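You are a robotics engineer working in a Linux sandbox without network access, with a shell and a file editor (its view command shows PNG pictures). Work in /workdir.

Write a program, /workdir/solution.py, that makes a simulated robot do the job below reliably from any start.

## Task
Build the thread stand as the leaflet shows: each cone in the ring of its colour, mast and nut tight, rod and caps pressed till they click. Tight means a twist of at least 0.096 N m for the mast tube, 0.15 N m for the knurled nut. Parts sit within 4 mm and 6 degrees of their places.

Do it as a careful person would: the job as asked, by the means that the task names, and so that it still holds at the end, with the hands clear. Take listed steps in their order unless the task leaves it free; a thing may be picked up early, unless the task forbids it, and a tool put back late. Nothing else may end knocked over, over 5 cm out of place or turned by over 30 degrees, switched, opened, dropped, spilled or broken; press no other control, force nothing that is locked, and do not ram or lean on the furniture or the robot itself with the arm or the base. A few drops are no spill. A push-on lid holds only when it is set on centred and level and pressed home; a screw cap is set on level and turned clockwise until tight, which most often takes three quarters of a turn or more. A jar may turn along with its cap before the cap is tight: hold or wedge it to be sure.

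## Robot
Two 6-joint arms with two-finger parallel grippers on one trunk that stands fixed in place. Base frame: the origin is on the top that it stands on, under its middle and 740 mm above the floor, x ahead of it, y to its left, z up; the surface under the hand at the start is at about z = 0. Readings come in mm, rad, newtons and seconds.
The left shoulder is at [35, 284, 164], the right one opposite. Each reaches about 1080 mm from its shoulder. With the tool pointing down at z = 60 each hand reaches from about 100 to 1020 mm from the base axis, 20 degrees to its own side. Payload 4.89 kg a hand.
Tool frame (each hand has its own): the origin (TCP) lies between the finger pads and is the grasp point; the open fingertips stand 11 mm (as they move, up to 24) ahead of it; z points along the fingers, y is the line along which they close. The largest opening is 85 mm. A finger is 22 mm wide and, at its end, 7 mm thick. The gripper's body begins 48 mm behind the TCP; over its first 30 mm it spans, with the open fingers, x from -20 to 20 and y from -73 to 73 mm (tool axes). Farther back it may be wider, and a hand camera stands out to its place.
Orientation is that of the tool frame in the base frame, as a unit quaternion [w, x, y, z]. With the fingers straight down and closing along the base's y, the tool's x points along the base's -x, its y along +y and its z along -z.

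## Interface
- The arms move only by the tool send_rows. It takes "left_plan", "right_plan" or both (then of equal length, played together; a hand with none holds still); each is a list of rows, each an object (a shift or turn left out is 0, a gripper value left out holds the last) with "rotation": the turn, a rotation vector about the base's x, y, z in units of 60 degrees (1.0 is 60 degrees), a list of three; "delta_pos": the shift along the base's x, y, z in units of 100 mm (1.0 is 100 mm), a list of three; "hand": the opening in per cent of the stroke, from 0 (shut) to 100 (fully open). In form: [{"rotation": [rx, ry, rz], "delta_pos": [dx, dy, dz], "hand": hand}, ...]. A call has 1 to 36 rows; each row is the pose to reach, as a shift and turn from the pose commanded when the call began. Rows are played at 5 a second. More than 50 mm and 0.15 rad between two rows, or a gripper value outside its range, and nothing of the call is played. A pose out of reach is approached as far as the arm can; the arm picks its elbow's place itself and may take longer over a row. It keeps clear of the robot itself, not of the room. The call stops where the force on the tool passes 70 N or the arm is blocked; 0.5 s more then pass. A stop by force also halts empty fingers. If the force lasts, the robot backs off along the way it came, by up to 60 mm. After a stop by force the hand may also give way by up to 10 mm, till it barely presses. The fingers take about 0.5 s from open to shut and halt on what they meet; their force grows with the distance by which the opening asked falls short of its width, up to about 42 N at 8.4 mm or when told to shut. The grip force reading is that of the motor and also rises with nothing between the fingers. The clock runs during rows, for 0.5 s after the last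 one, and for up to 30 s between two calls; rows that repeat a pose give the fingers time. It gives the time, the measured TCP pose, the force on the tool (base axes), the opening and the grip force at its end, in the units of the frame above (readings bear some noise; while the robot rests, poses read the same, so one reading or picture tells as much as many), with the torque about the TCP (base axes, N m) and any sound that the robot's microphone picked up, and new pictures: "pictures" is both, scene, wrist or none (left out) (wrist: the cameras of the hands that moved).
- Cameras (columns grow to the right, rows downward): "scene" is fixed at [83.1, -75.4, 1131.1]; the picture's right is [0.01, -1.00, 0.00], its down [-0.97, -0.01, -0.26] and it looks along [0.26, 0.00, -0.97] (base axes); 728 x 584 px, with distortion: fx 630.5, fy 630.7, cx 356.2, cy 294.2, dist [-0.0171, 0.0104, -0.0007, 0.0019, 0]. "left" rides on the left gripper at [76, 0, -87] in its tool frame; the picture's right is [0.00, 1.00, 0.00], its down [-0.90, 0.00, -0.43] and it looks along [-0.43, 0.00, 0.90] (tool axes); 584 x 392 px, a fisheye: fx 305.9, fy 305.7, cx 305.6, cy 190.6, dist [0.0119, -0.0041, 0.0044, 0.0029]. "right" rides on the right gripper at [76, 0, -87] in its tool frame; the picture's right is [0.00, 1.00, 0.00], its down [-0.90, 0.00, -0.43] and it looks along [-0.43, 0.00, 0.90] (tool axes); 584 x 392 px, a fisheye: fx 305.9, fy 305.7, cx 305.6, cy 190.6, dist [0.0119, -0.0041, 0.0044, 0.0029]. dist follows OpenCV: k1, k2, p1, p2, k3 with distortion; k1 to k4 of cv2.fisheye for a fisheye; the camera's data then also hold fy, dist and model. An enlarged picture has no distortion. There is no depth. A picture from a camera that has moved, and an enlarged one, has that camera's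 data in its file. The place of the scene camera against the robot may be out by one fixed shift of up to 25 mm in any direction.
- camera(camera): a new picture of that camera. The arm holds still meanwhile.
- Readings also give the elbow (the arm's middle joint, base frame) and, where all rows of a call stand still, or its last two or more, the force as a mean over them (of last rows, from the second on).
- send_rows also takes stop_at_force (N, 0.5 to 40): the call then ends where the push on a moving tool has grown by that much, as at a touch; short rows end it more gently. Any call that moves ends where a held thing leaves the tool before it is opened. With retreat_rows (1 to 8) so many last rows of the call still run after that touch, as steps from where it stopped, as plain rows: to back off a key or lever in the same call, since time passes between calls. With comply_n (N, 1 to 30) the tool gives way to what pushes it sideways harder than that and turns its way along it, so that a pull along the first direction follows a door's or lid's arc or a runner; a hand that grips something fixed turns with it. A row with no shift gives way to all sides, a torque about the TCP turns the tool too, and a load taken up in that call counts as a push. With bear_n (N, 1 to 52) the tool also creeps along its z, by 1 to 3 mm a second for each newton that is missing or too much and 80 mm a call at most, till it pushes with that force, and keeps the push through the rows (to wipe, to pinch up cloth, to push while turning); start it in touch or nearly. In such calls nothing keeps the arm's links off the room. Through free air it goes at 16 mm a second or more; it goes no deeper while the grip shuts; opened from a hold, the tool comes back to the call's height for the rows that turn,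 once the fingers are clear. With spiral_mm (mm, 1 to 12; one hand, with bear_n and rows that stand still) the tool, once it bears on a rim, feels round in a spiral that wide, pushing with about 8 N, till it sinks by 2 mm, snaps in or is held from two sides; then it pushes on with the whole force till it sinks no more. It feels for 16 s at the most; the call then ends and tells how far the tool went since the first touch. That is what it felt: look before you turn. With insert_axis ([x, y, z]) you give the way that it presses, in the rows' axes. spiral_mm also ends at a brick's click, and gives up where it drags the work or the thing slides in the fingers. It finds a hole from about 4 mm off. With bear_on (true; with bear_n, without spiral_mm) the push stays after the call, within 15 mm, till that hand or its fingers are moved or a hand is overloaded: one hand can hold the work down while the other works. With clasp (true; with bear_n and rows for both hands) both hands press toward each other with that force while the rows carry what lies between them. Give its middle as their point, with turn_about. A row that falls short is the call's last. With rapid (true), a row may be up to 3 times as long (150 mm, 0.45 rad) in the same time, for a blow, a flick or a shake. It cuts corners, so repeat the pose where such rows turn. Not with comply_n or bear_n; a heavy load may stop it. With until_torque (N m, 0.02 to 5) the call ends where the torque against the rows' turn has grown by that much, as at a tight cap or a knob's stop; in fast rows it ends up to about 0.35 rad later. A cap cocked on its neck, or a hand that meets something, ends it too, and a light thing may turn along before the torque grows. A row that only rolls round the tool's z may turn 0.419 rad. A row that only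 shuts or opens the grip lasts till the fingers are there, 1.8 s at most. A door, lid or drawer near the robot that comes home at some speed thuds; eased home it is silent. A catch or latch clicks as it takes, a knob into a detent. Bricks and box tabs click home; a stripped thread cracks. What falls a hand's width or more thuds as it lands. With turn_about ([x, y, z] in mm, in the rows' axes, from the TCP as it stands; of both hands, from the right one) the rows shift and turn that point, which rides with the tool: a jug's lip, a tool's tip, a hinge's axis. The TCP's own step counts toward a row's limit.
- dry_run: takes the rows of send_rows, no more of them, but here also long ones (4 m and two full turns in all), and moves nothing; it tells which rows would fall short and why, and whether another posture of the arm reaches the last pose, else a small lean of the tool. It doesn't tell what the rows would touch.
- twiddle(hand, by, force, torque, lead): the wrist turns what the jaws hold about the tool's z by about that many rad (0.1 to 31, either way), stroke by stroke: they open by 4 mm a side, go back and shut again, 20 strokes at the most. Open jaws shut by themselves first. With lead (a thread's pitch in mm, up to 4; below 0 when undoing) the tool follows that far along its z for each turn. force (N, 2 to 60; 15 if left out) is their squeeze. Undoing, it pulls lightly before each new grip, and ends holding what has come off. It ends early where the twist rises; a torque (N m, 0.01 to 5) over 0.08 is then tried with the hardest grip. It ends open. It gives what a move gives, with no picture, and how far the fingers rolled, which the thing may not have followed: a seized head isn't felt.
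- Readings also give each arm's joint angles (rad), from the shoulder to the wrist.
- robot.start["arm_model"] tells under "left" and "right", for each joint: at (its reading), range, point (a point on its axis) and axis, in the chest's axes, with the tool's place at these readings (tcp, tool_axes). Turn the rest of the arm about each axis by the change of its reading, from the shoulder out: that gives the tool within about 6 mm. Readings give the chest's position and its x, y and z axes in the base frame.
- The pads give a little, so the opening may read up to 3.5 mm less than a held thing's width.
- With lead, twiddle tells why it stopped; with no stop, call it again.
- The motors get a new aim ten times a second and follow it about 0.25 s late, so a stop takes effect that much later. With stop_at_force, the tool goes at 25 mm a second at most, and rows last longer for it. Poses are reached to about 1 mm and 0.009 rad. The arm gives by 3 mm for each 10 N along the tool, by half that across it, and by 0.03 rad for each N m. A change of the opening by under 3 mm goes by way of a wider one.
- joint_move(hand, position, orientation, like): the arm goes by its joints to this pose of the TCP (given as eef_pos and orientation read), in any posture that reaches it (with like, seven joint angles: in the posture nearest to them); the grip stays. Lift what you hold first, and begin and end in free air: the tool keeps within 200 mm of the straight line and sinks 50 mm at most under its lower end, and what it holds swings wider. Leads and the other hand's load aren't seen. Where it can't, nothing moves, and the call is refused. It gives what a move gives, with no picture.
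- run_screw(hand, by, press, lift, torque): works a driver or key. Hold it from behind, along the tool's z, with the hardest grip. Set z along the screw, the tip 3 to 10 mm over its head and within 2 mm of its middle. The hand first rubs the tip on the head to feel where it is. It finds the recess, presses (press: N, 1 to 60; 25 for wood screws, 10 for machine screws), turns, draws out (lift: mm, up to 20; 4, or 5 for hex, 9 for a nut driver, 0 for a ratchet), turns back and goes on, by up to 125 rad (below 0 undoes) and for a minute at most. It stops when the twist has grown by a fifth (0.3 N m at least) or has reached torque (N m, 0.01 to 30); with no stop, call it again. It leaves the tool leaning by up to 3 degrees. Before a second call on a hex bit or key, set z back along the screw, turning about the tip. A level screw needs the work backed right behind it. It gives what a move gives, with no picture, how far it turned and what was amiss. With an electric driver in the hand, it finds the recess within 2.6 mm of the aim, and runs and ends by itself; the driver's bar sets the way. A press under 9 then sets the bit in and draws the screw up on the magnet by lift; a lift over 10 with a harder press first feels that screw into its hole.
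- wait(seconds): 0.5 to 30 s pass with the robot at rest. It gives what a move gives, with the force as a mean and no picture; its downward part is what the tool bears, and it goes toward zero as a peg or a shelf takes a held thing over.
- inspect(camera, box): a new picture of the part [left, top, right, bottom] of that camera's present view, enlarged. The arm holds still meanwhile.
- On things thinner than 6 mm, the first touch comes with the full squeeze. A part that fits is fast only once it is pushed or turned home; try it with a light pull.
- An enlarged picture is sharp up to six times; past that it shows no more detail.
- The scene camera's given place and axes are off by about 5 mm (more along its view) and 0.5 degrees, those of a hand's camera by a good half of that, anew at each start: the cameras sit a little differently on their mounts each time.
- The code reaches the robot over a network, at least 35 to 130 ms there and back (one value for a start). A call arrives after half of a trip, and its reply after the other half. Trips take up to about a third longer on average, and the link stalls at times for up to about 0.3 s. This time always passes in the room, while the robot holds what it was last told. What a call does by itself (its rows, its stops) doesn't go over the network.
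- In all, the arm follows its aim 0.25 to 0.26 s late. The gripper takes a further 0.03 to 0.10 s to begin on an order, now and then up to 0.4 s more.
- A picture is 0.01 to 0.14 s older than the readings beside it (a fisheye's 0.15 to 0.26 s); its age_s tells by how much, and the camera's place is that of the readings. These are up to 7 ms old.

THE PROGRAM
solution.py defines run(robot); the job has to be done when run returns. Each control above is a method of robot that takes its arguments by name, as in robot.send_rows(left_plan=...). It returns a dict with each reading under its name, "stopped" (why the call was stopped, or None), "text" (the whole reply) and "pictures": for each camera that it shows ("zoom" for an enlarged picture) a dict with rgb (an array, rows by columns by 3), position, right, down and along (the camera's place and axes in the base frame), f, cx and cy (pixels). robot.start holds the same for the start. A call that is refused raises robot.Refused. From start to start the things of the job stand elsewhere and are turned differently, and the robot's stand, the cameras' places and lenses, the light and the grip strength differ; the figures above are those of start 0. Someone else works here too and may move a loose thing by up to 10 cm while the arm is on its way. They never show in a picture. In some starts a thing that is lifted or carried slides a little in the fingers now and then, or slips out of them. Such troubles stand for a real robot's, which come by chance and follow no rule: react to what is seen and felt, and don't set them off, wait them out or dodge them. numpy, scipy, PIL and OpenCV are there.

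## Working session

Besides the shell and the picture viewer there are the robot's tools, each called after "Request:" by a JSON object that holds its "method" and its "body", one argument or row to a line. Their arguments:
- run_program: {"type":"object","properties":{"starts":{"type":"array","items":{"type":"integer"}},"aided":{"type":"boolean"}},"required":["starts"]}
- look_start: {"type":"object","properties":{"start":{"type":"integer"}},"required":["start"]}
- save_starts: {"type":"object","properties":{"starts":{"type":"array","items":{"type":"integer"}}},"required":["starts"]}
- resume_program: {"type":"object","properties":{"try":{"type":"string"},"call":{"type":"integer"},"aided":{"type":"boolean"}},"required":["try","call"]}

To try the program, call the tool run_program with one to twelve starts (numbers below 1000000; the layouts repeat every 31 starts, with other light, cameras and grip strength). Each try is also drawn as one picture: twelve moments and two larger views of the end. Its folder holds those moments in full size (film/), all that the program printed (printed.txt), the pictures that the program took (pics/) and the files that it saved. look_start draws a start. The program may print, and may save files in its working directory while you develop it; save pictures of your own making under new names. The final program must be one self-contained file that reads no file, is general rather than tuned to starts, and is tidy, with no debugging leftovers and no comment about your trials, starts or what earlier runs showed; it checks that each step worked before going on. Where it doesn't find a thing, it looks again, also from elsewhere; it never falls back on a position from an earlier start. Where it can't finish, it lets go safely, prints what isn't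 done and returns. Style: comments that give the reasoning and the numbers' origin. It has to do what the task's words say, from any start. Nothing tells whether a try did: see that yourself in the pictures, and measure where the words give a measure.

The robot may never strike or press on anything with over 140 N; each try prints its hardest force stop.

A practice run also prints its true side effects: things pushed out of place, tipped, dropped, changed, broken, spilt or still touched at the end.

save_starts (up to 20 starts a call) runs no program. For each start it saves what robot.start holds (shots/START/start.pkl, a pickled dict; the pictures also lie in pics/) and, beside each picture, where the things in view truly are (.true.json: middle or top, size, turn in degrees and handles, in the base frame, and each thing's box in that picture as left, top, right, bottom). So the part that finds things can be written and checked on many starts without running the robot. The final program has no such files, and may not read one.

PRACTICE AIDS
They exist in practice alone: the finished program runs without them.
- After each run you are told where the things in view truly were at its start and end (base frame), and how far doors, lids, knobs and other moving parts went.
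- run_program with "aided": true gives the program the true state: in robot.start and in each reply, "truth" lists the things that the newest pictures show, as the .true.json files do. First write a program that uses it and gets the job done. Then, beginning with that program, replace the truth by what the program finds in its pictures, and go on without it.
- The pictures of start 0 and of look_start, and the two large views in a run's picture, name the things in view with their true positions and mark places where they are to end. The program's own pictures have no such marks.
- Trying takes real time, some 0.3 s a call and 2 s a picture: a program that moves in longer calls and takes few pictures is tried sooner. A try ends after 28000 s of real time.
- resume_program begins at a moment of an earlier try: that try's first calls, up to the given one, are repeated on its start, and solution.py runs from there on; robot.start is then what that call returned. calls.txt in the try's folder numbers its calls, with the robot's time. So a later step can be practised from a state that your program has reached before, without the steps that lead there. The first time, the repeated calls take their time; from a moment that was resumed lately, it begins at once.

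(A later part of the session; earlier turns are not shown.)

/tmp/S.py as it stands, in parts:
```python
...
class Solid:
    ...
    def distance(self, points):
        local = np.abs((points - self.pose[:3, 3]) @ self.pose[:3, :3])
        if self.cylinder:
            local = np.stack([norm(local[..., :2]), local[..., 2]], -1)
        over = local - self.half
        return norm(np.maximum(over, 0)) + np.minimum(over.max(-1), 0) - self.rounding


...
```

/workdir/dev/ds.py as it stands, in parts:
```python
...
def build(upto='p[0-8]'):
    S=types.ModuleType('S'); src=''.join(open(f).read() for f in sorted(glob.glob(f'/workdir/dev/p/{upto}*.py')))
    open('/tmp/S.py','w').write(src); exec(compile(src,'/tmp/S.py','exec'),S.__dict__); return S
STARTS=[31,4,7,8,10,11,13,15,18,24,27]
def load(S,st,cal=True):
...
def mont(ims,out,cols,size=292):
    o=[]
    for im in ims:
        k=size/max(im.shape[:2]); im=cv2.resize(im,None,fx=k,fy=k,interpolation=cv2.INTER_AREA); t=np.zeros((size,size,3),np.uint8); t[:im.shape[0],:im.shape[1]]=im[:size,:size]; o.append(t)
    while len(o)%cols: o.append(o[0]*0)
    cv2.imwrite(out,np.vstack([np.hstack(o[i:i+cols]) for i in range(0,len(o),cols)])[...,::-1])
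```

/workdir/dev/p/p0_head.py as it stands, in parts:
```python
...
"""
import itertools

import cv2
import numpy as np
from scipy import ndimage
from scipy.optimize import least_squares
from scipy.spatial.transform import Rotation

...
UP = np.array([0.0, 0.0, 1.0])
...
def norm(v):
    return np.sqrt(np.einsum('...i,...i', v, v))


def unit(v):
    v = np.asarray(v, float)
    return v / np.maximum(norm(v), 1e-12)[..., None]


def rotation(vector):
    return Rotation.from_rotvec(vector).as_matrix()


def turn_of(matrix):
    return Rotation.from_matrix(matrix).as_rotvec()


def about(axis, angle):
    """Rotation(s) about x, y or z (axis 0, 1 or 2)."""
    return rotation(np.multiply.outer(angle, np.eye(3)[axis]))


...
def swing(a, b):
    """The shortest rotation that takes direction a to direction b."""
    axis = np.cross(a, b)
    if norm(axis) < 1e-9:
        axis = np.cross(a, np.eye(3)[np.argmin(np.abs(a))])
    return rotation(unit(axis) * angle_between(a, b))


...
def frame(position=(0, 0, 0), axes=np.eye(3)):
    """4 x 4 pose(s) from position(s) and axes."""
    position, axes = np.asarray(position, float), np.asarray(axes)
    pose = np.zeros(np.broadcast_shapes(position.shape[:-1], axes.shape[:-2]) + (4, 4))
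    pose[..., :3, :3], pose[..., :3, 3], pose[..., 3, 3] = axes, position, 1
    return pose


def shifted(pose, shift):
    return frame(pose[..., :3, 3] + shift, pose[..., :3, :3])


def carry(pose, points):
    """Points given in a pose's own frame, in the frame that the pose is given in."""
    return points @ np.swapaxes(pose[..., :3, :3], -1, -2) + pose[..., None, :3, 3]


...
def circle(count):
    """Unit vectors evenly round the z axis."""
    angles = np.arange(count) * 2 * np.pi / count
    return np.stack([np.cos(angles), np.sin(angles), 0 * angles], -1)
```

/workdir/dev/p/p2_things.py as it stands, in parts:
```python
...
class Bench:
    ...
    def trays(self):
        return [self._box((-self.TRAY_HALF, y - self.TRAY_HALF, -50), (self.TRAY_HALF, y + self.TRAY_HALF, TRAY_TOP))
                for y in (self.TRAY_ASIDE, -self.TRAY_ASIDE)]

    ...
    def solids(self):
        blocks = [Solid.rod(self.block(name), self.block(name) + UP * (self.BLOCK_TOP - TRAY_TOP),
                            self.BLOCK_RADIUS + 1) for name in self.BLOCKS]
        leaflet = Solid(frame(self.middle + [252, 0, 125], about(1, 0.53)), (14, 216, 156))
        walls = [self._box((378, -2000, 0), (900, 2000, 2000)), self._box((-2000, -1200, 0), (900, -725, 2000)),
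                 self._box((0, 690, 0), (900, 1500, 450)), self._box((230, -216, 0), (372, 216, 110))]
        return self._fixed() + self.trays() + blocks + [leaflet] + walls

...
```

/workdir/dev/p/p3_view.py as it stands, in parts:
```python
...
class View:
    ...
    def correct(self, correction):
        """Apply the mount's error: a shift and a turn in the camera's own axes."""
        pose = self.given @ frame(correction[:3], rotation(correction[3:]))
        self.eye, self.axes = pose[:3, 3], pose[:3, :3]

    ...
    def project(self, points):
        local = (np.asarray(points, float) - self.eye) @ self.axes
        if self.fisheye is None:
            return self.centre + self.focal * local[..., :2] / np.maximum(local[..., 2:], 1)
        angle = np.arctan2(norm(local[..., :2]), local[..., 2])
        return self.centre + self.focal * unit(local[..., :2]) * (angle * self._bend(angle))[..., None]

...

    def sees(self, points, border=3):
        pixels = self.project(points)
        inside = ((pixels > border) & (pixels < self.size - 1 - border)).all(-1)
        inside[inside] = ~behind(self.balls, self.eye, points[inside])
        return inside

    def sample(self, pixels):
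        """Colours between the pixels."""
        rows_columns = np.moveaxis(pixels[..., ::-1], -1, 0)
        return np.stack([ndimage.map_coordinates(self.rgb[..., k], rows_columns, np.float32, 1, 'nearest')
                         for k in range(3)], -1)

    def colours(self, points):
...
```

View /workdir/v/a.png

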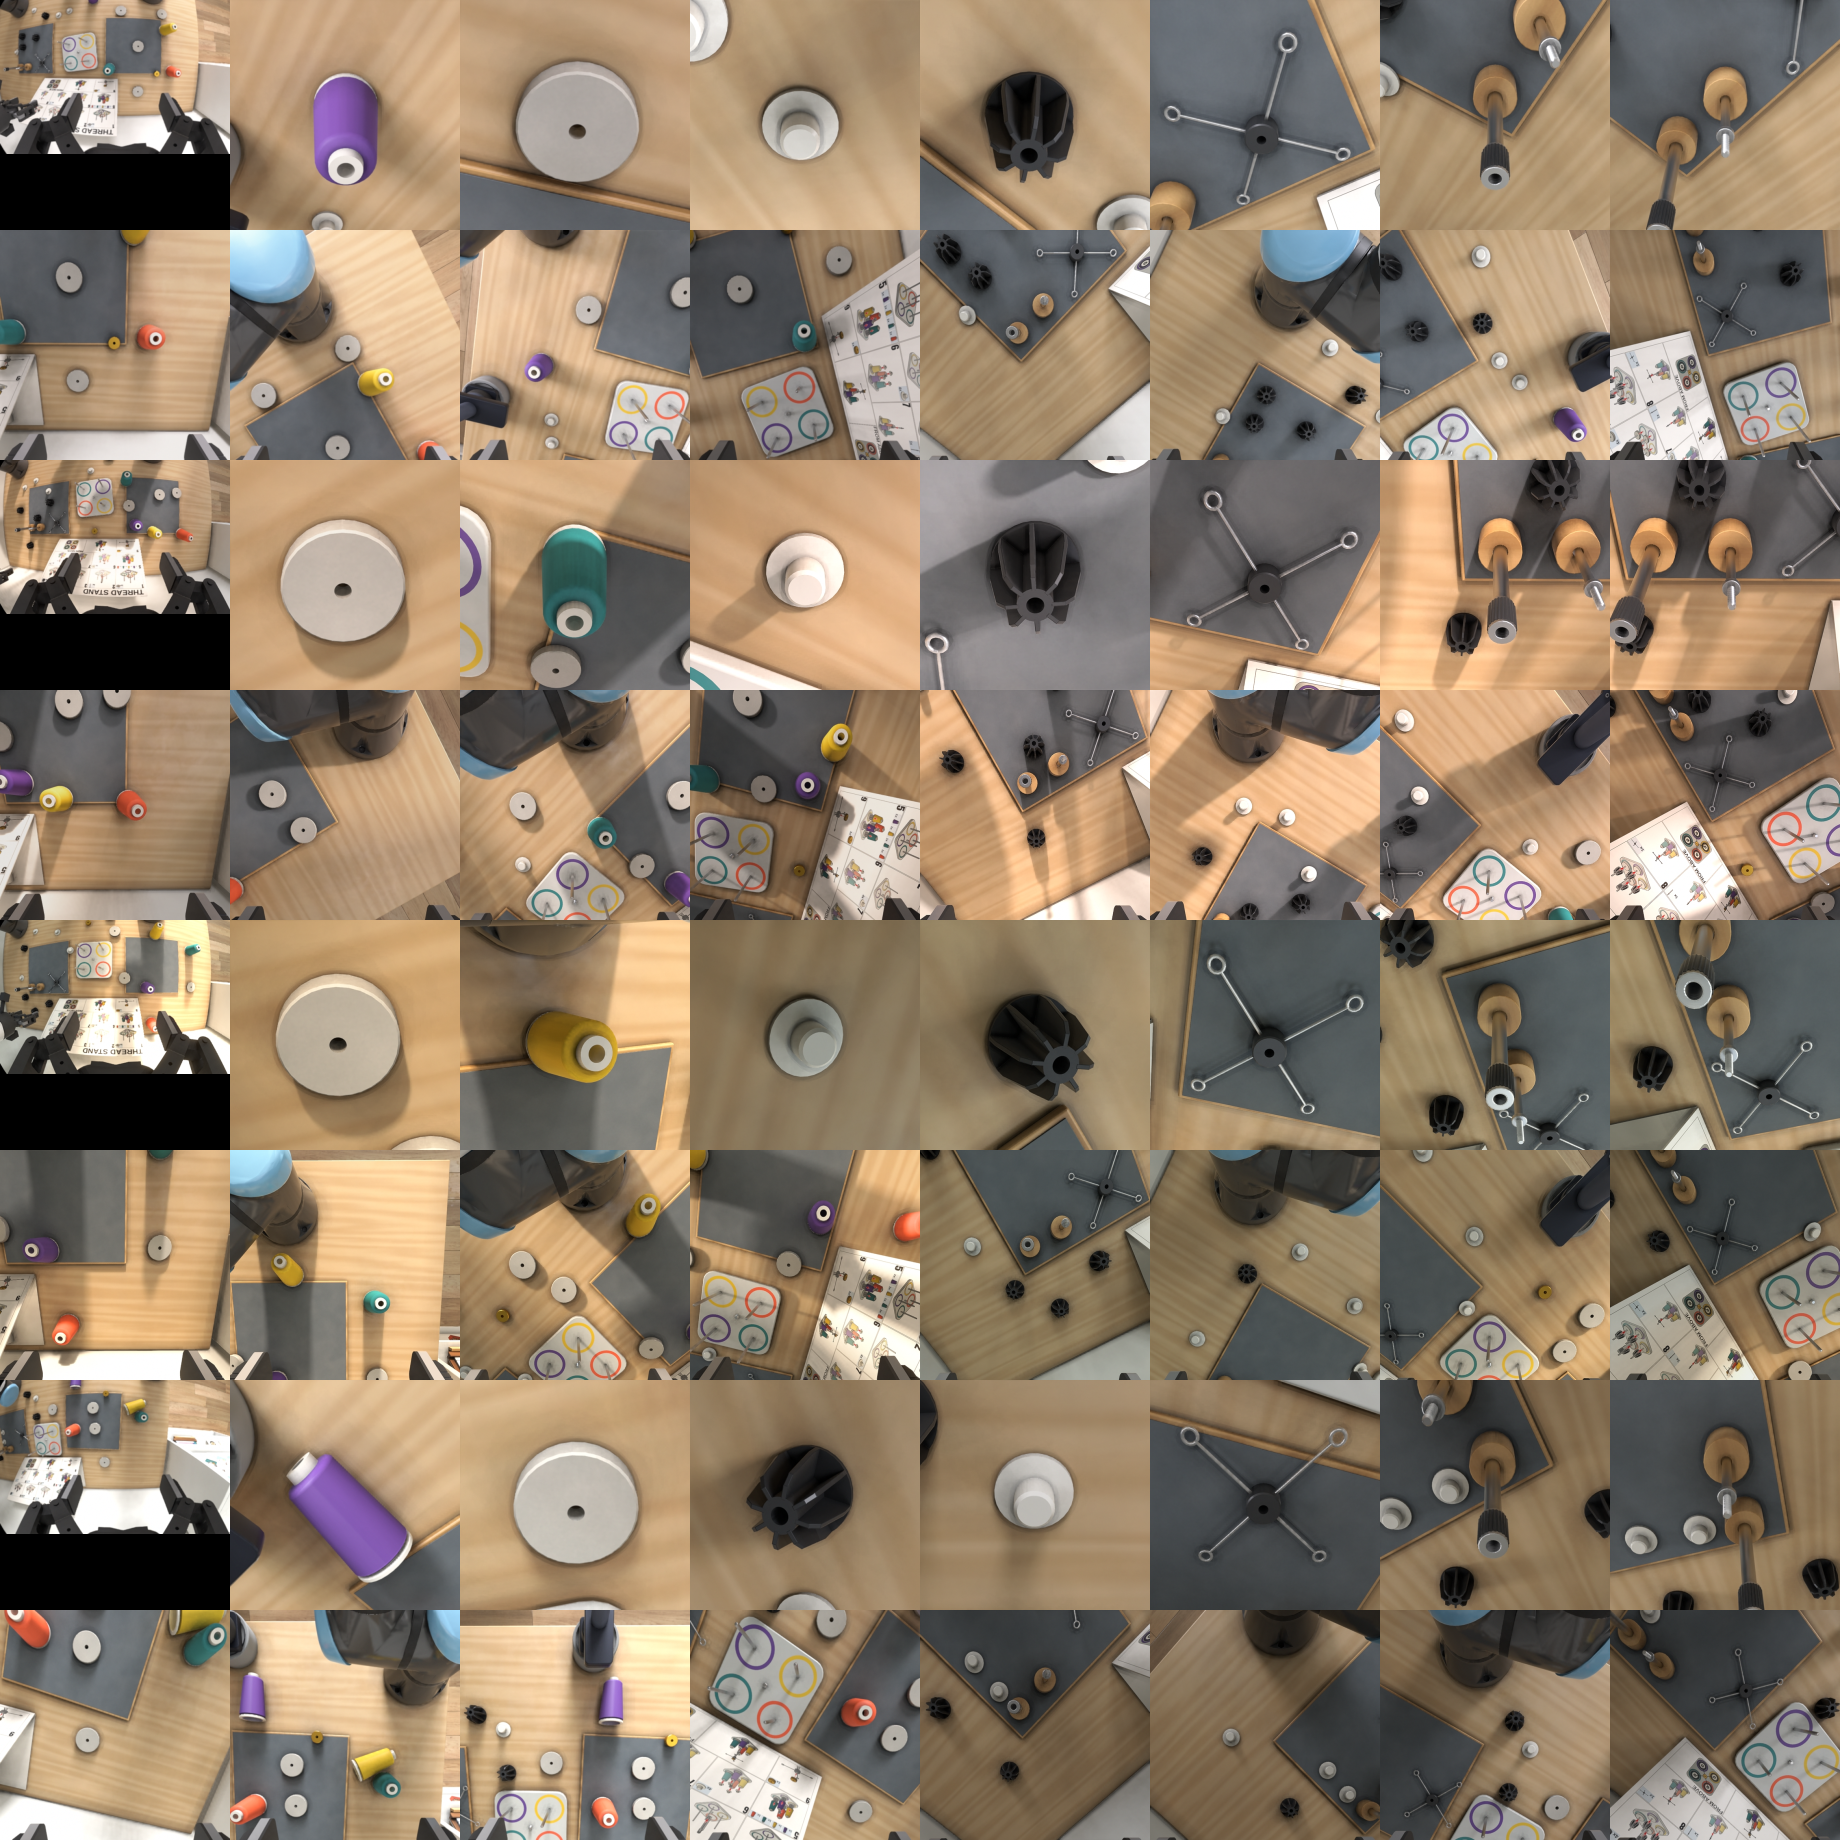

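```bash
cd /workdir
python3 - <<'E'
p='dev/p/p0_head.py'; s=open(p).read()
s=s.replace("from scipy.optimize import least_squares\n","from scipy.spatial import ConvexHull\n").replace("import itertools\n","import itertools\nfrom collections import namedtuple\n")
open(p,'w').write(s)
p='dev/p/p3_view.py'; s=open(p).read()
s=s.replace('''        rows_columns = np.moveaxis(pixels[..., ::-1], -1, 0)
        return np.stack([ndimage.map_coordinates(self.rgb[..., k], rows_columns, np.float32, 1, 'nearest')
                         for k in range(3)], -1)
''','''        pixels = np.clip(pixels, 0, self.size - 1.001)
        x, y = np.moveaxis(pixels.astype(int), -1, 0)
        across, down = np.moveaxis(pixels % 1, -1, 0)[..., None].astype(np.float32)
        upper, lower = [(1 - across) * self.rgb[row, x] + across * self.rgb[row, x + 1] for row in (y, y + 1)]
        return (1 - down) * upper + down * lower
''')
s=s.replace('''    def sees(self''','''    def scale(self, point):
        """Pixels per mm at a point."""
        return self.focal[0] / norm(point - self.eye)

    def sees(self''')
open(p,'w').write(s)
E
cat > dev/p/p2a_shapes.py <<'E'
# ------------------------------------------------------------------- the things
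# All sizes were measured in calibrated close-ups, to about 0.3 mm for the parts
# and 5 mm for the furniture. A part's own frame has z along its axis, from its foot.

Edges = namedtuple('Edges', 'points normals lengths outer paint')


def turned(profile):
    """Corners of a convex piece turned from a profile of (radius, height)."""
    ring = circle(4 * int(4 + max(profile)[0] / 4))
    return np.concatenate([radius * ring + UP * height for radius, height in profile])


def all_round(corners, count):
    return [corners @ about(2, 2 * np.pi * k / count).T for k in range(count)]


class Shape:
    """What a thing looks like: convex pieces, and circles drawn on them, sampled along their edges.

    `circles` holds (centre, radius, +1 if facing up or -1); `painted` lists the
    pieces that have the thing's telling colour.
    """

    def __init__(self, pieces, circles, painted):
        self.planes, self.painted, rows = [], list(painted), []
        for index, corners in enumerate(pieces):
            hull = ConvexHull(corners)
            self.planes.append(np.unique(hull.equations.round(7), axis=0))
            for (face, corner), other in np.ndenumerate(hull.neighbors):
                normals = hull.equations[[face, other], :3]
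                if face < other and normals[0] @ normals[1] < 0.9999:
                    a, b = corners[np.delete(hull.simplices[face], corner)]
                    count = int(norm(b - a) / 4) + 1
                    rows += [(*(a + (k + 0.5) / count * (b - a)), *((b - a) / count), *normals.ravel(), index)
                             for k in range(count)]
        for centre, radius, facing in circles:
            ring = circle(int(16 + radius))
            rows += [(*(centre + radius * out), *np.cross(UP, out) * 2 * np.pi * radius / len(ring),
                      *UP * facing, *UP * facing, -1) for out in ring]
        self.points, self.steps, self.face, self.other_face, piece = np.split(np.array(rows), (3, 6, 9, 12), 1)
        self.piece = piece[:, 0].astype(int)
        self.sharp = ((self.face * self.other_face).sum(1) < 0.6) | (self.piece < 0)
        self.middle = (self.points.min(0) + self.points.max(0)) / 2 * UP

    def edges(self, view, pose):
        """The edges that the view should show of the thing at a pose.

        `normals` stand square to the edge and to the line of sight. `outer` marks
        the silhouette. `paint` is +1 where the colour ends along the normal, -1 where it begins.
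        """
        sight = (view.eye - pose[:3, 3]) @ pose[:3, :3] - self.points
        front, other_front = (self.face * sight).sum(1) > 0, (self.other_face * sight).sum(1) > 0
        use = (front != other_front) | (front & self.sharp)
        rim, points, sight, piece = (front != other_front)[use], self.points[use], unit(sight[use]), self.piece[use]
        shown, outer, on_paint = np.ones_like(rim), rim.copy(), np.zeros_like(rim)
        for index, planes in enumerate(self.planes):
            slopes = sight @ planes[:, :3].T
            cuts = -(points @ planes[:, :3].T + planes[:, 3] + 0.02) / np.where(slopes == 0, 1e-9, slopes)
            enter, leave = np.where(slopes < 0, cuts, -np.inf).max(1), np.where(slopes < 0, np.inf, cuts).min(1)
            crossed = (enter < leave) & (piece != index)
            shown &= ~(crossed & (leave > 0.1))
            outer &= ~crossed
            on_paint |= crossed & (index in self.painted)
        normals = unit(np.cross(self.steps[use], sight))
        normals *= np.where((normals * (self.face + self.other_face)[use]).sum(1) < 0, -1, 1)[:, None]
        paint = rim * (np.isin(piece, self.painted).astype(int) - on_paint)
        return pick_edges(Edges(carry(pose, points), normals @ pose[:3, :3].T, norm(self.steps[use]), outer, paint),
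                          shown)


def pick_edges(edges, which):
    return Edges(*(column[which] for column in edges))


class Kind(Shape):
    """A sort of part: turned sections (the first `coloured` of them in its colour), a bore, ribs or wire arms."""

    def __init__(self, name, colour, sections, bore=0.0, coloured=9, ribs=(), arms=()):
        self.name, self.colour, self.bore = name, colour, bore
        self.height = max(height for section in sections for _, height in section)
        self.sections = list(sections)
        self.wires = [(a + UP * 8, b + UP * 8) for a, b in arms]
        self.period = np.pi / 4 if ribs else np.pi / 2 if arms else None
        pieces = [turned(section) for section in sections]
        circles = [(UP * self.height, bore, 1), (UP * 0, bore, -1)] if bore else []
        if ribs:
            pieces += all_round(np.array([(r, y, z) for r, z in ribs for y in (-1.1, 1.1)]
                                         + [(7, y, z) for _, z in (ribs[0], ribs[-1]) for y in (-1.1, 1.1)]), 8)
            self.sections.append(ribs)
        painted = range(len(pieces))[:coloured + 8 * bool(ribs)]
        for root, eye in self.wires:
            wire = turned([(1.2, 0), (1.2, norm(eye - root) - 5)]) @ swing(UP, unit(eye - root)).T + root
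            pieces += [wire, turned([(5.6, -0.4), (5.6, 0.4)]) + eye]
            circles += [(eye + UP * 0.4 * facing, 3.2, facing) for facing in (1, -1)]
        super().__init__(pieces, circles, painted)
        self.radius = max(radius for section in self.sections for radius, _ in section)
        self.span = norm(self.points - self.middle).max()

    def radius_at(self, heights):
        return np.max([np.interp(heights, *np.transpose(section)[::-1], left=0, right=0)
                       for section in self.sections], 0)


SPINDLES = 48.0 * np.array([[1, 1, 0], [-1, 1, 0], [-1, -1, 0], [1, -1, 0]])
BASE_TOP, RING_TOP, STUD_TOP, SPINDLE_TOP = 16.0, 16.8, 30.0, 142.0
RING_RADII = 31.0, 37.8
COLOURS = 'red', 'teal', 'yellow', 'purple'

MAST = Kind('mast', 'black', [[(9.2, 122), (9.2, 150)], [(7, 0), (7, 122)]], 4.2, coloured=1)
PAD = Kind('pad', 'white', [[(28, 0.5), (28, 11.5)]], 3.85)
HOLDER = Kind('holder', 'black', [[(21, 0), (21, 3)], [(8, 3), (8, 38)]], 3.8, ribs=[(21, 3), (18, 30), (13, 38)])
CONES = {colour: Kind(colour + ' cone', colour, [[(28, 4), (28, 7), (21.6, 88.5), (18, 92)], [(28, 0), (28, 4)],
                                                  [(11.8, 92), (11.8, 100)]], 6, coloured=1) for colour in COLOURS}
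CAP = Kind('cap', 'white', [[(18, 0), (18, 3)], [(9, 3), (9, 17.2), (7.5, 18.7)]])
ROD = Kind('rod', 'steel', [[(4, 0), (4, 93)], [(7, 93), (7, 96)], [(3, 96), (3, 122)]], coloured=0)
GUIDE = Kind('guide', 'black', [[(12.7, 0), (12.7, 16)]], 3.6, arms=[(12.5 * unit(eye), eye) for eye in SPINDLES])
NUT = Kind('nut', 'yellow', [[(14, 0), (14, 16)]], 3.3)
BASE = Shape([turned([(3, BASE_TOP), (3, SPINDLE_TOP - 1)]) + place for place in SPINDLES],
             [(place + UP * RING_TOP, radius, 1) for place in SPINDLES for radius in RING_RADII], [])


E
mv dev/p/p2_things.py dev/p/p2b_bench.py; sed -i '1,4d' dev/p/p2b_bench.py; head -5 dev/p/p2b_bench.py
cat > dev/p/p3b_fit.py <<'E'
# ------------------------------------------------------ fitting shapes to pictures

# Weights of log red, green and blue that set each colour off from the wood and
# the grey trays. Differences of logs do not depend on exposure or colour cast.
TELLING = {'white': (-0.5, 0, 1.5), 'black': (0, -1, 0), 'red': (1, -1, 0), 'teal': (-1, 1, 0),
           'purple': (0.5, -1.5, 1), 'yellow': (0, 1, -1)}


def log_colours(rgb):
    return np.log(np.asarray(rgb, np.float32) + 12)  # the offset tames the grain in the dark


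def colour_name(rgb):
    """Name a colour by its red-green and yellow-blue balance; wood lies near (0.2, 0.35)."""
    red, green, blue = log_colours(rgb)
    reddish, yellowish = red - green, green - blue
    if reddish < -0.3:
        return 'teal'
    if yellowish < -0.22 and reddish > 0.1:
        return 'purple'
    if reddish > 0.42 and yellowish < 1.15 * reddish:
        return 'red'
    if yellowish > 0.42 + 0.9 * max(reddish, 0):
        return 'yellow'
    return 'wood' if reddish + yellowish > 0.4 else 'grey'


def edge_peaks(view, edges, reach, colour=None):
    """Places (mm along the normals) and contrasts of the picture's edges near the model's.

    With a colour, only edges at which that colour ends as in the model count.
    """
    spacing = max(0.5 / view.scale(edges.points[0]), reach / 12)
    count = int(reach / spacing) + 5
    offsets = np.arange(-count, count + 1) * spacing
    pixels = view.project(edges.points)
    steps = view.project(edges.points + edges.normals) - pixels
    colours = view.sample(pixels[:, None] + offsets[:, None] * steps[:, None])
    if colour:
        telling = log_colours(colours) @ TELLING[colour] * edges.paint[:, None]
        contrast = -4 * ndimage.gaussian_filter1d(telling, 1.6, 1, order=1)
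    else:
        slopes = ndimage.gaussian_filter1d(colours, 1.6, 1, order=1)
        contrast = 4 * norm(slopes) / norm(colours.mean(1) + 30)[:, None]
    before, here, after = contrast[:, :-2], contrast[:, 1:-1], contrast[:, 2:]
    peak = (here > before) & (here >= after) & (here > 0)
    between = peak * (after - before) / np.maximum(4 * here - 2 * before - 2 * after, 1e-9)
    return offsets[1:-1] + spacing * between, here * peak


def fit(shape, views, pose, reaches, prior, doubt, colour=None, calibrate=None):
    """Move a pose until the shape's edges lie on those of the pictures.

    Edges are sought within each of the `reaches` in turn. The pose is drawn
    towards `prior`; `doubt` gives that pose's uncertainty along and about its
    own axes. With `calibrate`, a hand's camera correction is fitted as well.
    """
    firmness = 1 / np.r_[doubt, [5.0] * 3, [0.01] * 3][:12 if calibrate else 6]
    for reach in reaches:
        middle, axes, batches = carry(pose, shape.middle)[0], prior[:3, :3], []
        for view in views:
            edges = shape.edges(view, pose)
            whole = edges.lengths[edges.paint != 0].sum() if colour else edges.lengths.sum()
            edges = pick_edges(edges, view.sees(edges.points) & ((edges.paint != 0) | (not colour)))
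            if len(edges.points) < 4:
                continue
            slopes = [edges.normals @ axes, np.cross(edges.points - middle, edges.normals) @ axes]
            if calibrate:
                slopes += [-edges.normals @ view.axes, np.cross(view.eye - edges.points, edges.normals) @ view.axes]
            places, contrasts = edge_peaks(view, edges, reach, colour)
            # Errors of neighbouring samples go together: a picture counts as 40 measurements.
            noise = 0.08 + 0.3 / view.scale(middle) + reach / 25
            batches.append((np.hstack(slopes), places, contrasts ** 2 / (contrasts ** 2 + (0.3 if colour else 0.1) ** 2),
                            40 * edges.lengths / whole / noise ** 2, noise))
        astray = np.r_[(middle - carry(prior, shape.middle)[0]) @ axes, turn_of(pose[:3, :3] @ axes.T) @ axes,
                       calibrate.correction if calibrate else []]
        step = np.zeros(len(firmness))
        for width in reach * np.array([0.6, 0.45, 0.3]):
            normal, pull = np.diag(firmness ** 2), -firmness ** 2 * astray
            for slopes, places, strengths, weights, noise in batches:
                merits = strengths / (1 + ((places - (slopes @ step)[:, None]) / max(width, 2 * noise)) ** 2) ** 2
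                best = np.arange(len(places)), merits.argmax(1)
                weighted = slopes.T * weights * merits[best]
                normal, pull = normal + weighted @ slopes, pull + weighted @ places[best]
            step = np.linalg.solve(normal, pull)
        pose = frame(middle + axes @ step[:3], rotation(axes @ step[3:6])) @ shifted(pose, -middle)
        if calibrate:
            calibrate.correction = calibrate.correction + step[6:]
            for view in views:
                view.correct(calibrate.correction)
    return pose


def hidden_by(solids, eye, points):
    """Which points lie behind one of the solids."""
    lines = points + np.arange(3, 260, 4)[:, None, None] * unit(eye - points)
    middles, spread = lines.mean(1), norm(points - points.mean(0)).max()
    hidden = np.zeros(len(points), bool)
    for solid in solids:
        hidden |= (solid.distance(lines[solid.distance(middles) < spread]) < -0.5).any(0)
    return hidden


def support(shape, view, pose, solids=()):
    """The share of the edges in sight that the picture bears out, and the share that is in sight."""
    edges = shape.edges(view, pose)
    weights = edges.lengths * np.where(edges.outer, 1, 0.3)
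    seen = view.sees(edges.points) & ~hidden_by(solids, view.eye, edges.points)
    if seen.sum() < 4:
        return 0.0, 0.0
    slack = 0.35 + 0.7 / view.scale(edges.points[0])
    places, contrasts = edge_peaks(view, pick_edges(edges, seen), 2 * slack)
    found = (np.clip(contrasts / 0.04 - 0.6, 0, 1) * np.clip(1.5 - np.abs(places) / slack, 0, 1)).max(1)
    return weights[seen] @ found / weights[seen].sum(), weights[seen].sum() / weights.sum()


E
mv dev/p/p3_view.py dev/p/p3a_view.py
cat >> dev/p/p4_find.py <<'E'
def level_grid(middle, half, cell, z):
    """Points in rows along x and columns along y, on the level z."""
    xs, ys = [centre + np.arange(-reach, reach + cell / 2, cell) for centre, reach in zip(middle, half)]
    return np.stack(np.broadcast_arrays(xs[:, None], ys, float(z)), -1)


def find_rings(view, middle, half):
    """The base's pose, to about 3 mm, from its square of four coloured rings."""
    cell = 2.0
    grid = level_grid(middle, half, cell, RING_TOP)
    tint = np.minimum(norm(np.diff(log_colours(view.colours(grid)))), 0.7) * view.sees(grid)
    radii = norm(level_grid((0, 0), (44, 44), cell, 0))
    ring, beside = (radii > RING_RADII[0]) & (radii < RING_RADII[1]), (np.abs(np.abs(radii - 34.4) - 8) < 2)
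    rings = cv2.filter2D(tint.astype(np.float32), -1, ring / ring.sum() - beside / beside.sum())
    best = -np.inf, None
    for yaw in np.arange(0, np.pi / 2, 0.03):
        steps = np.rint(SPINDLES @ about(2, yaw).T / cell).astype(int)
        score = sum(np.roll(rings, -step[:2], (0, 1)) for step in steps)
        if score.max() > best[0]:
            best = score.max(), frame(grid.reshape(-1, 3)[np.argmax(score)], about(2, yaw))
    return best[1], best[0] / 4


E
cat > dev/t2.py <<'E'
import sys,time; sys.path.insert(0,'/workdir/dev')
from ds import *
S=build()
for st in STARTS:
    V,T,b=load(S,st,False); t0=time.time()
    P,s=S.find_rings(V[0],b,(260,260)); print(st,P[:3,3],round(s,2),T[0]['centre'],T[0]['yaw'],'%.2f s'%(time.time()-t0)); C={}
    for h in ('left','right'):
        vs=[v for v in V if v.tag=='cal' and v.hand==h]
        class H: correction=np.zeros(6)
        t0=time.time()
        P,s=S.find_rings(vs[2],P[:3,3],(200,200)); P[2,3]=0
        Q=S.fit(S.BASE,vs,P,(6,5,4,3,2,1.5,1,.7),P,[50,50,5,.003,.003,1],calibrate=H); C[h]=H.correction
        print('  ',h,Q[:3,3],np.degrees(S.turn_of(Q[:3,:3])),H.correction[:3],np.degrees(H.correction[3:]),np.array([S.support(S.BASE,v,Q)[0] for v in vs]),'%.2f s'%(time.time()-t0),
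          np.array([S.norm((S.fit(S.BASE,[v],Q,(1,.7),Q,[50,50,.01,.0001,.0001,1])-Q)[:2,3]) for v in vs]))
    pickle.dump(C,open(f'/workdir/runs/015_start{st}/cal.pkl','wb'))
E
python3 dev/t2.py
```

```text
TRAY_TOP = 8.0


class Bench:
    """The table with its trays, blocks, leaflet and walls, placed by the point between the trays."""
31 [372.  -70.   16.8] 0.35 [367.0, -70.0, 71.0] -90.0 0.42 s
   left [371.52 -72.49  -3.87] [-0.1   0.05  0.07] [ 2.8  -0.08  4.68] [ 0.2  -0.1  -0.09] [0.41 0.94 0.95] 0.18 s [0.13 0.01 0.01]
   right [366.59 -69.78   0.1 ] [ 0.08 -0.16 -0.24] [ 1.15 -0.23 -2.98] [-0.18  0.01  0.23] [0.93 0.98 0.94] 0.18 s [0.08 0.16 0.09]
4 [ 381.  -160.    16.8] 0.33 [379.0, -157.0, 71.0] -10.0 0.12 s
   left [ 379.55 -156.89   -0.55] [-0.07 -0.05 79.69] [ 0.65 -2.61  1.52] [0.01 0.12 0.05] [0.96 0.97 0.96] 0.20 s [0.01 0.02 0.01]
   right [ 381.8  -153.37   -4.49] [ 0.12  0.06 79.3 ] [-2.69 -2.52  2.78] [-0.18  0.02  0.26] [0.32 0.98 0.96] 0.19 s [0.43 0.02 0.01]
7 [329.  -20.   16.8] 0.28 [335.0, -14.0, 71.0] -92.0 0.10 s
   left [331.87 -11.6    5.41] [-0.04 -0.01 87.58] [-2.04  1.24 -1.15] [-0.13 -0.01  0.45] [0.3  0.95 0.93] 0.24 s [0.09 0.   0.01]
   right [336.19 -14.49   0.78] [-0.11  0.02 87.57] [0.33 2.1  1.92] [ 0.16 -0.15  0.33] [0.95 0.97 0.95] 0.28 s [0.03 0.05 0.03]
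8 [331.   71.   16.8] 0.26 [336.0, 63.0, 71.0] -90.0 0.26 s
   left [336.93  63.55  -0.4 ] [-0.03 -0.11 -0.1 ] [-3.46  2.08  1.64] [-0.23 -0.37 -0.16] [0.96 0.93 0.94] 0.18 s [0.05 0.13 0.06]
   right [336.43  64.18   0.66] [ 0.06  0.11 89.87] [0.66 4.23 2.68] [ 0.02  0.34 -0.05] [0.96 0.99 0.96] 0.18 s [0.05 0.09 0.05]
10 [ 429.  -161.    16.8] 0.22 [427.0, -160.0, 71.0] -91.0 0.16 s
   left [ 427.34 -161.47    2.86] [ 0.15 -0.04 87.75] [-1.19  1.84 -4.54] [ 0.13 -0.23  0.89] [0.94 0.93 0.93] 0.17 s [0.06 0.2  0.13]
   right [ 410.07 -185.89    0.33] [-0.01 -0.18 88.28] [ 0.75 -2.16  5.06] [-0.23 -0.12  0.6 ] [0.93 0.98 0.95] 0.23 s [0.09 0.22 0.13]
11 [324.  118.   16.8] 0.33 [327.0, 121.0, 71.0] -175.0 0.33 s
   left [327.01 120.37  -0.82] [-0.09  0.04  4.88] [-0.21  0.52  0.12] [-0.09  0.16  0.28] [0.95 0.92 0.92] 0.18 s [0.01 0.02 0.01]
   right [326.82 121.96   0.32] [-0.15  0.16  5.  ] [ 0.18  3.08 -1.61] [-0.04  0.31 -0.33] [0.97 0.99 0.95] 0.18 s [0.05 0.1  0.07]
13 [400.   41.   16.8] 0.27 [401.0, 42.0, 71.0] -84.0 0.11 s
   left [400.3   42.19  -0.21] [0.01 0.03 5.9 ] [-1.55  0.61 -4.53] [0.17 0.25 0.01] [0.94 0.9  0.91] 0.23 s [0.01 0.03 0.02]
   right [404.17  45.99  -3.88] [0.11 0.04 5.85] [ 0.55 -0.05 -0.75] [-0.28  0.    0.04] [0.41 0.99 0.92] 0.28 s [0.4  0.02 0.02]
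15 [340.  116.   16.8] 0.3 [341.0, 121.0, 71.0] -91.0 0.30 s
   left [340.45 121.85  -0.32] [ 0.03  0.01 -0.86] [ 3.11  2.13 -3.82] [0.07 0.1  0.32] [0.95 0.91 0.94] 0.21 s [0. 0. 0.]
   right [338.9  122.59   1.24] [-0.02  0.1  -0.74] [-0.91 -0.5   0.15] [ 0.27  0.01 -0.16] [0.96 0.98 0.96] 0.20 s [0.02 0.05 0.03]
18 [371.   52.   16.8] 0.29 [376.0, 46.0, 71.0] -95.0 0.13 s
   left [375.21  45.34  -0.89] [ 0.03  0.08 85.4 ] [-2.08  1.94 -6.63] [-0.36 -0.14  0.01] [0.96 0.93 0.95] 0.22 s [0.01 0.   0.  ]
   right [375.03  44.58   0.05] [ 0.03  0.08 85.45] [-0.13  1.1   1.13] [ 0.12  0.2  -0.16] [0.96 0.99 0.94] 0.29 s [0.   0.01 0.01]
24 [345.  -64.   16.8] 0.27 [347.0, -63.0, 71.0] -89.0 0.30 s
   left [347.5  -63.25  -0.75] [0.06 0.06 1.13] [1.77 1.99 2.61] [ 0.12 -0.21  0.18] [0.97 0.95 0.95] 0.18 s [0.01 0.05 0.04]
   right [348.3  -63.79   0.09] [-0.05  0.07  1.5 ] [-0.93 -1.9   4.12] [ 0.24  0.09 -0.23] [0.96 0.99 0.96] 0.18 s [0.05 0.08 0.05]
27 [ 332.  -174.    16.8] 0.24 [333.0, -177.0, 71.0] 171.0 0.12 s
   left [ 337.17 -178.67   -3.34] [-0.3  -0.03 81.14] [ 1.26 -1.2   1.21] [-0.22  0.1  -0.21] [0.25 0.95 0.93] 0.18 s [0.34 0.09 0.07]
   right [ 332.17 -176.72    0.32] [-0.02  0.15 81.47] [3.74 0.84 5.22] [ 0.22 -0.09 -0.05] [0.97 0.99 0.96] 0.22 s [0.07 0.13 0.08]
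```

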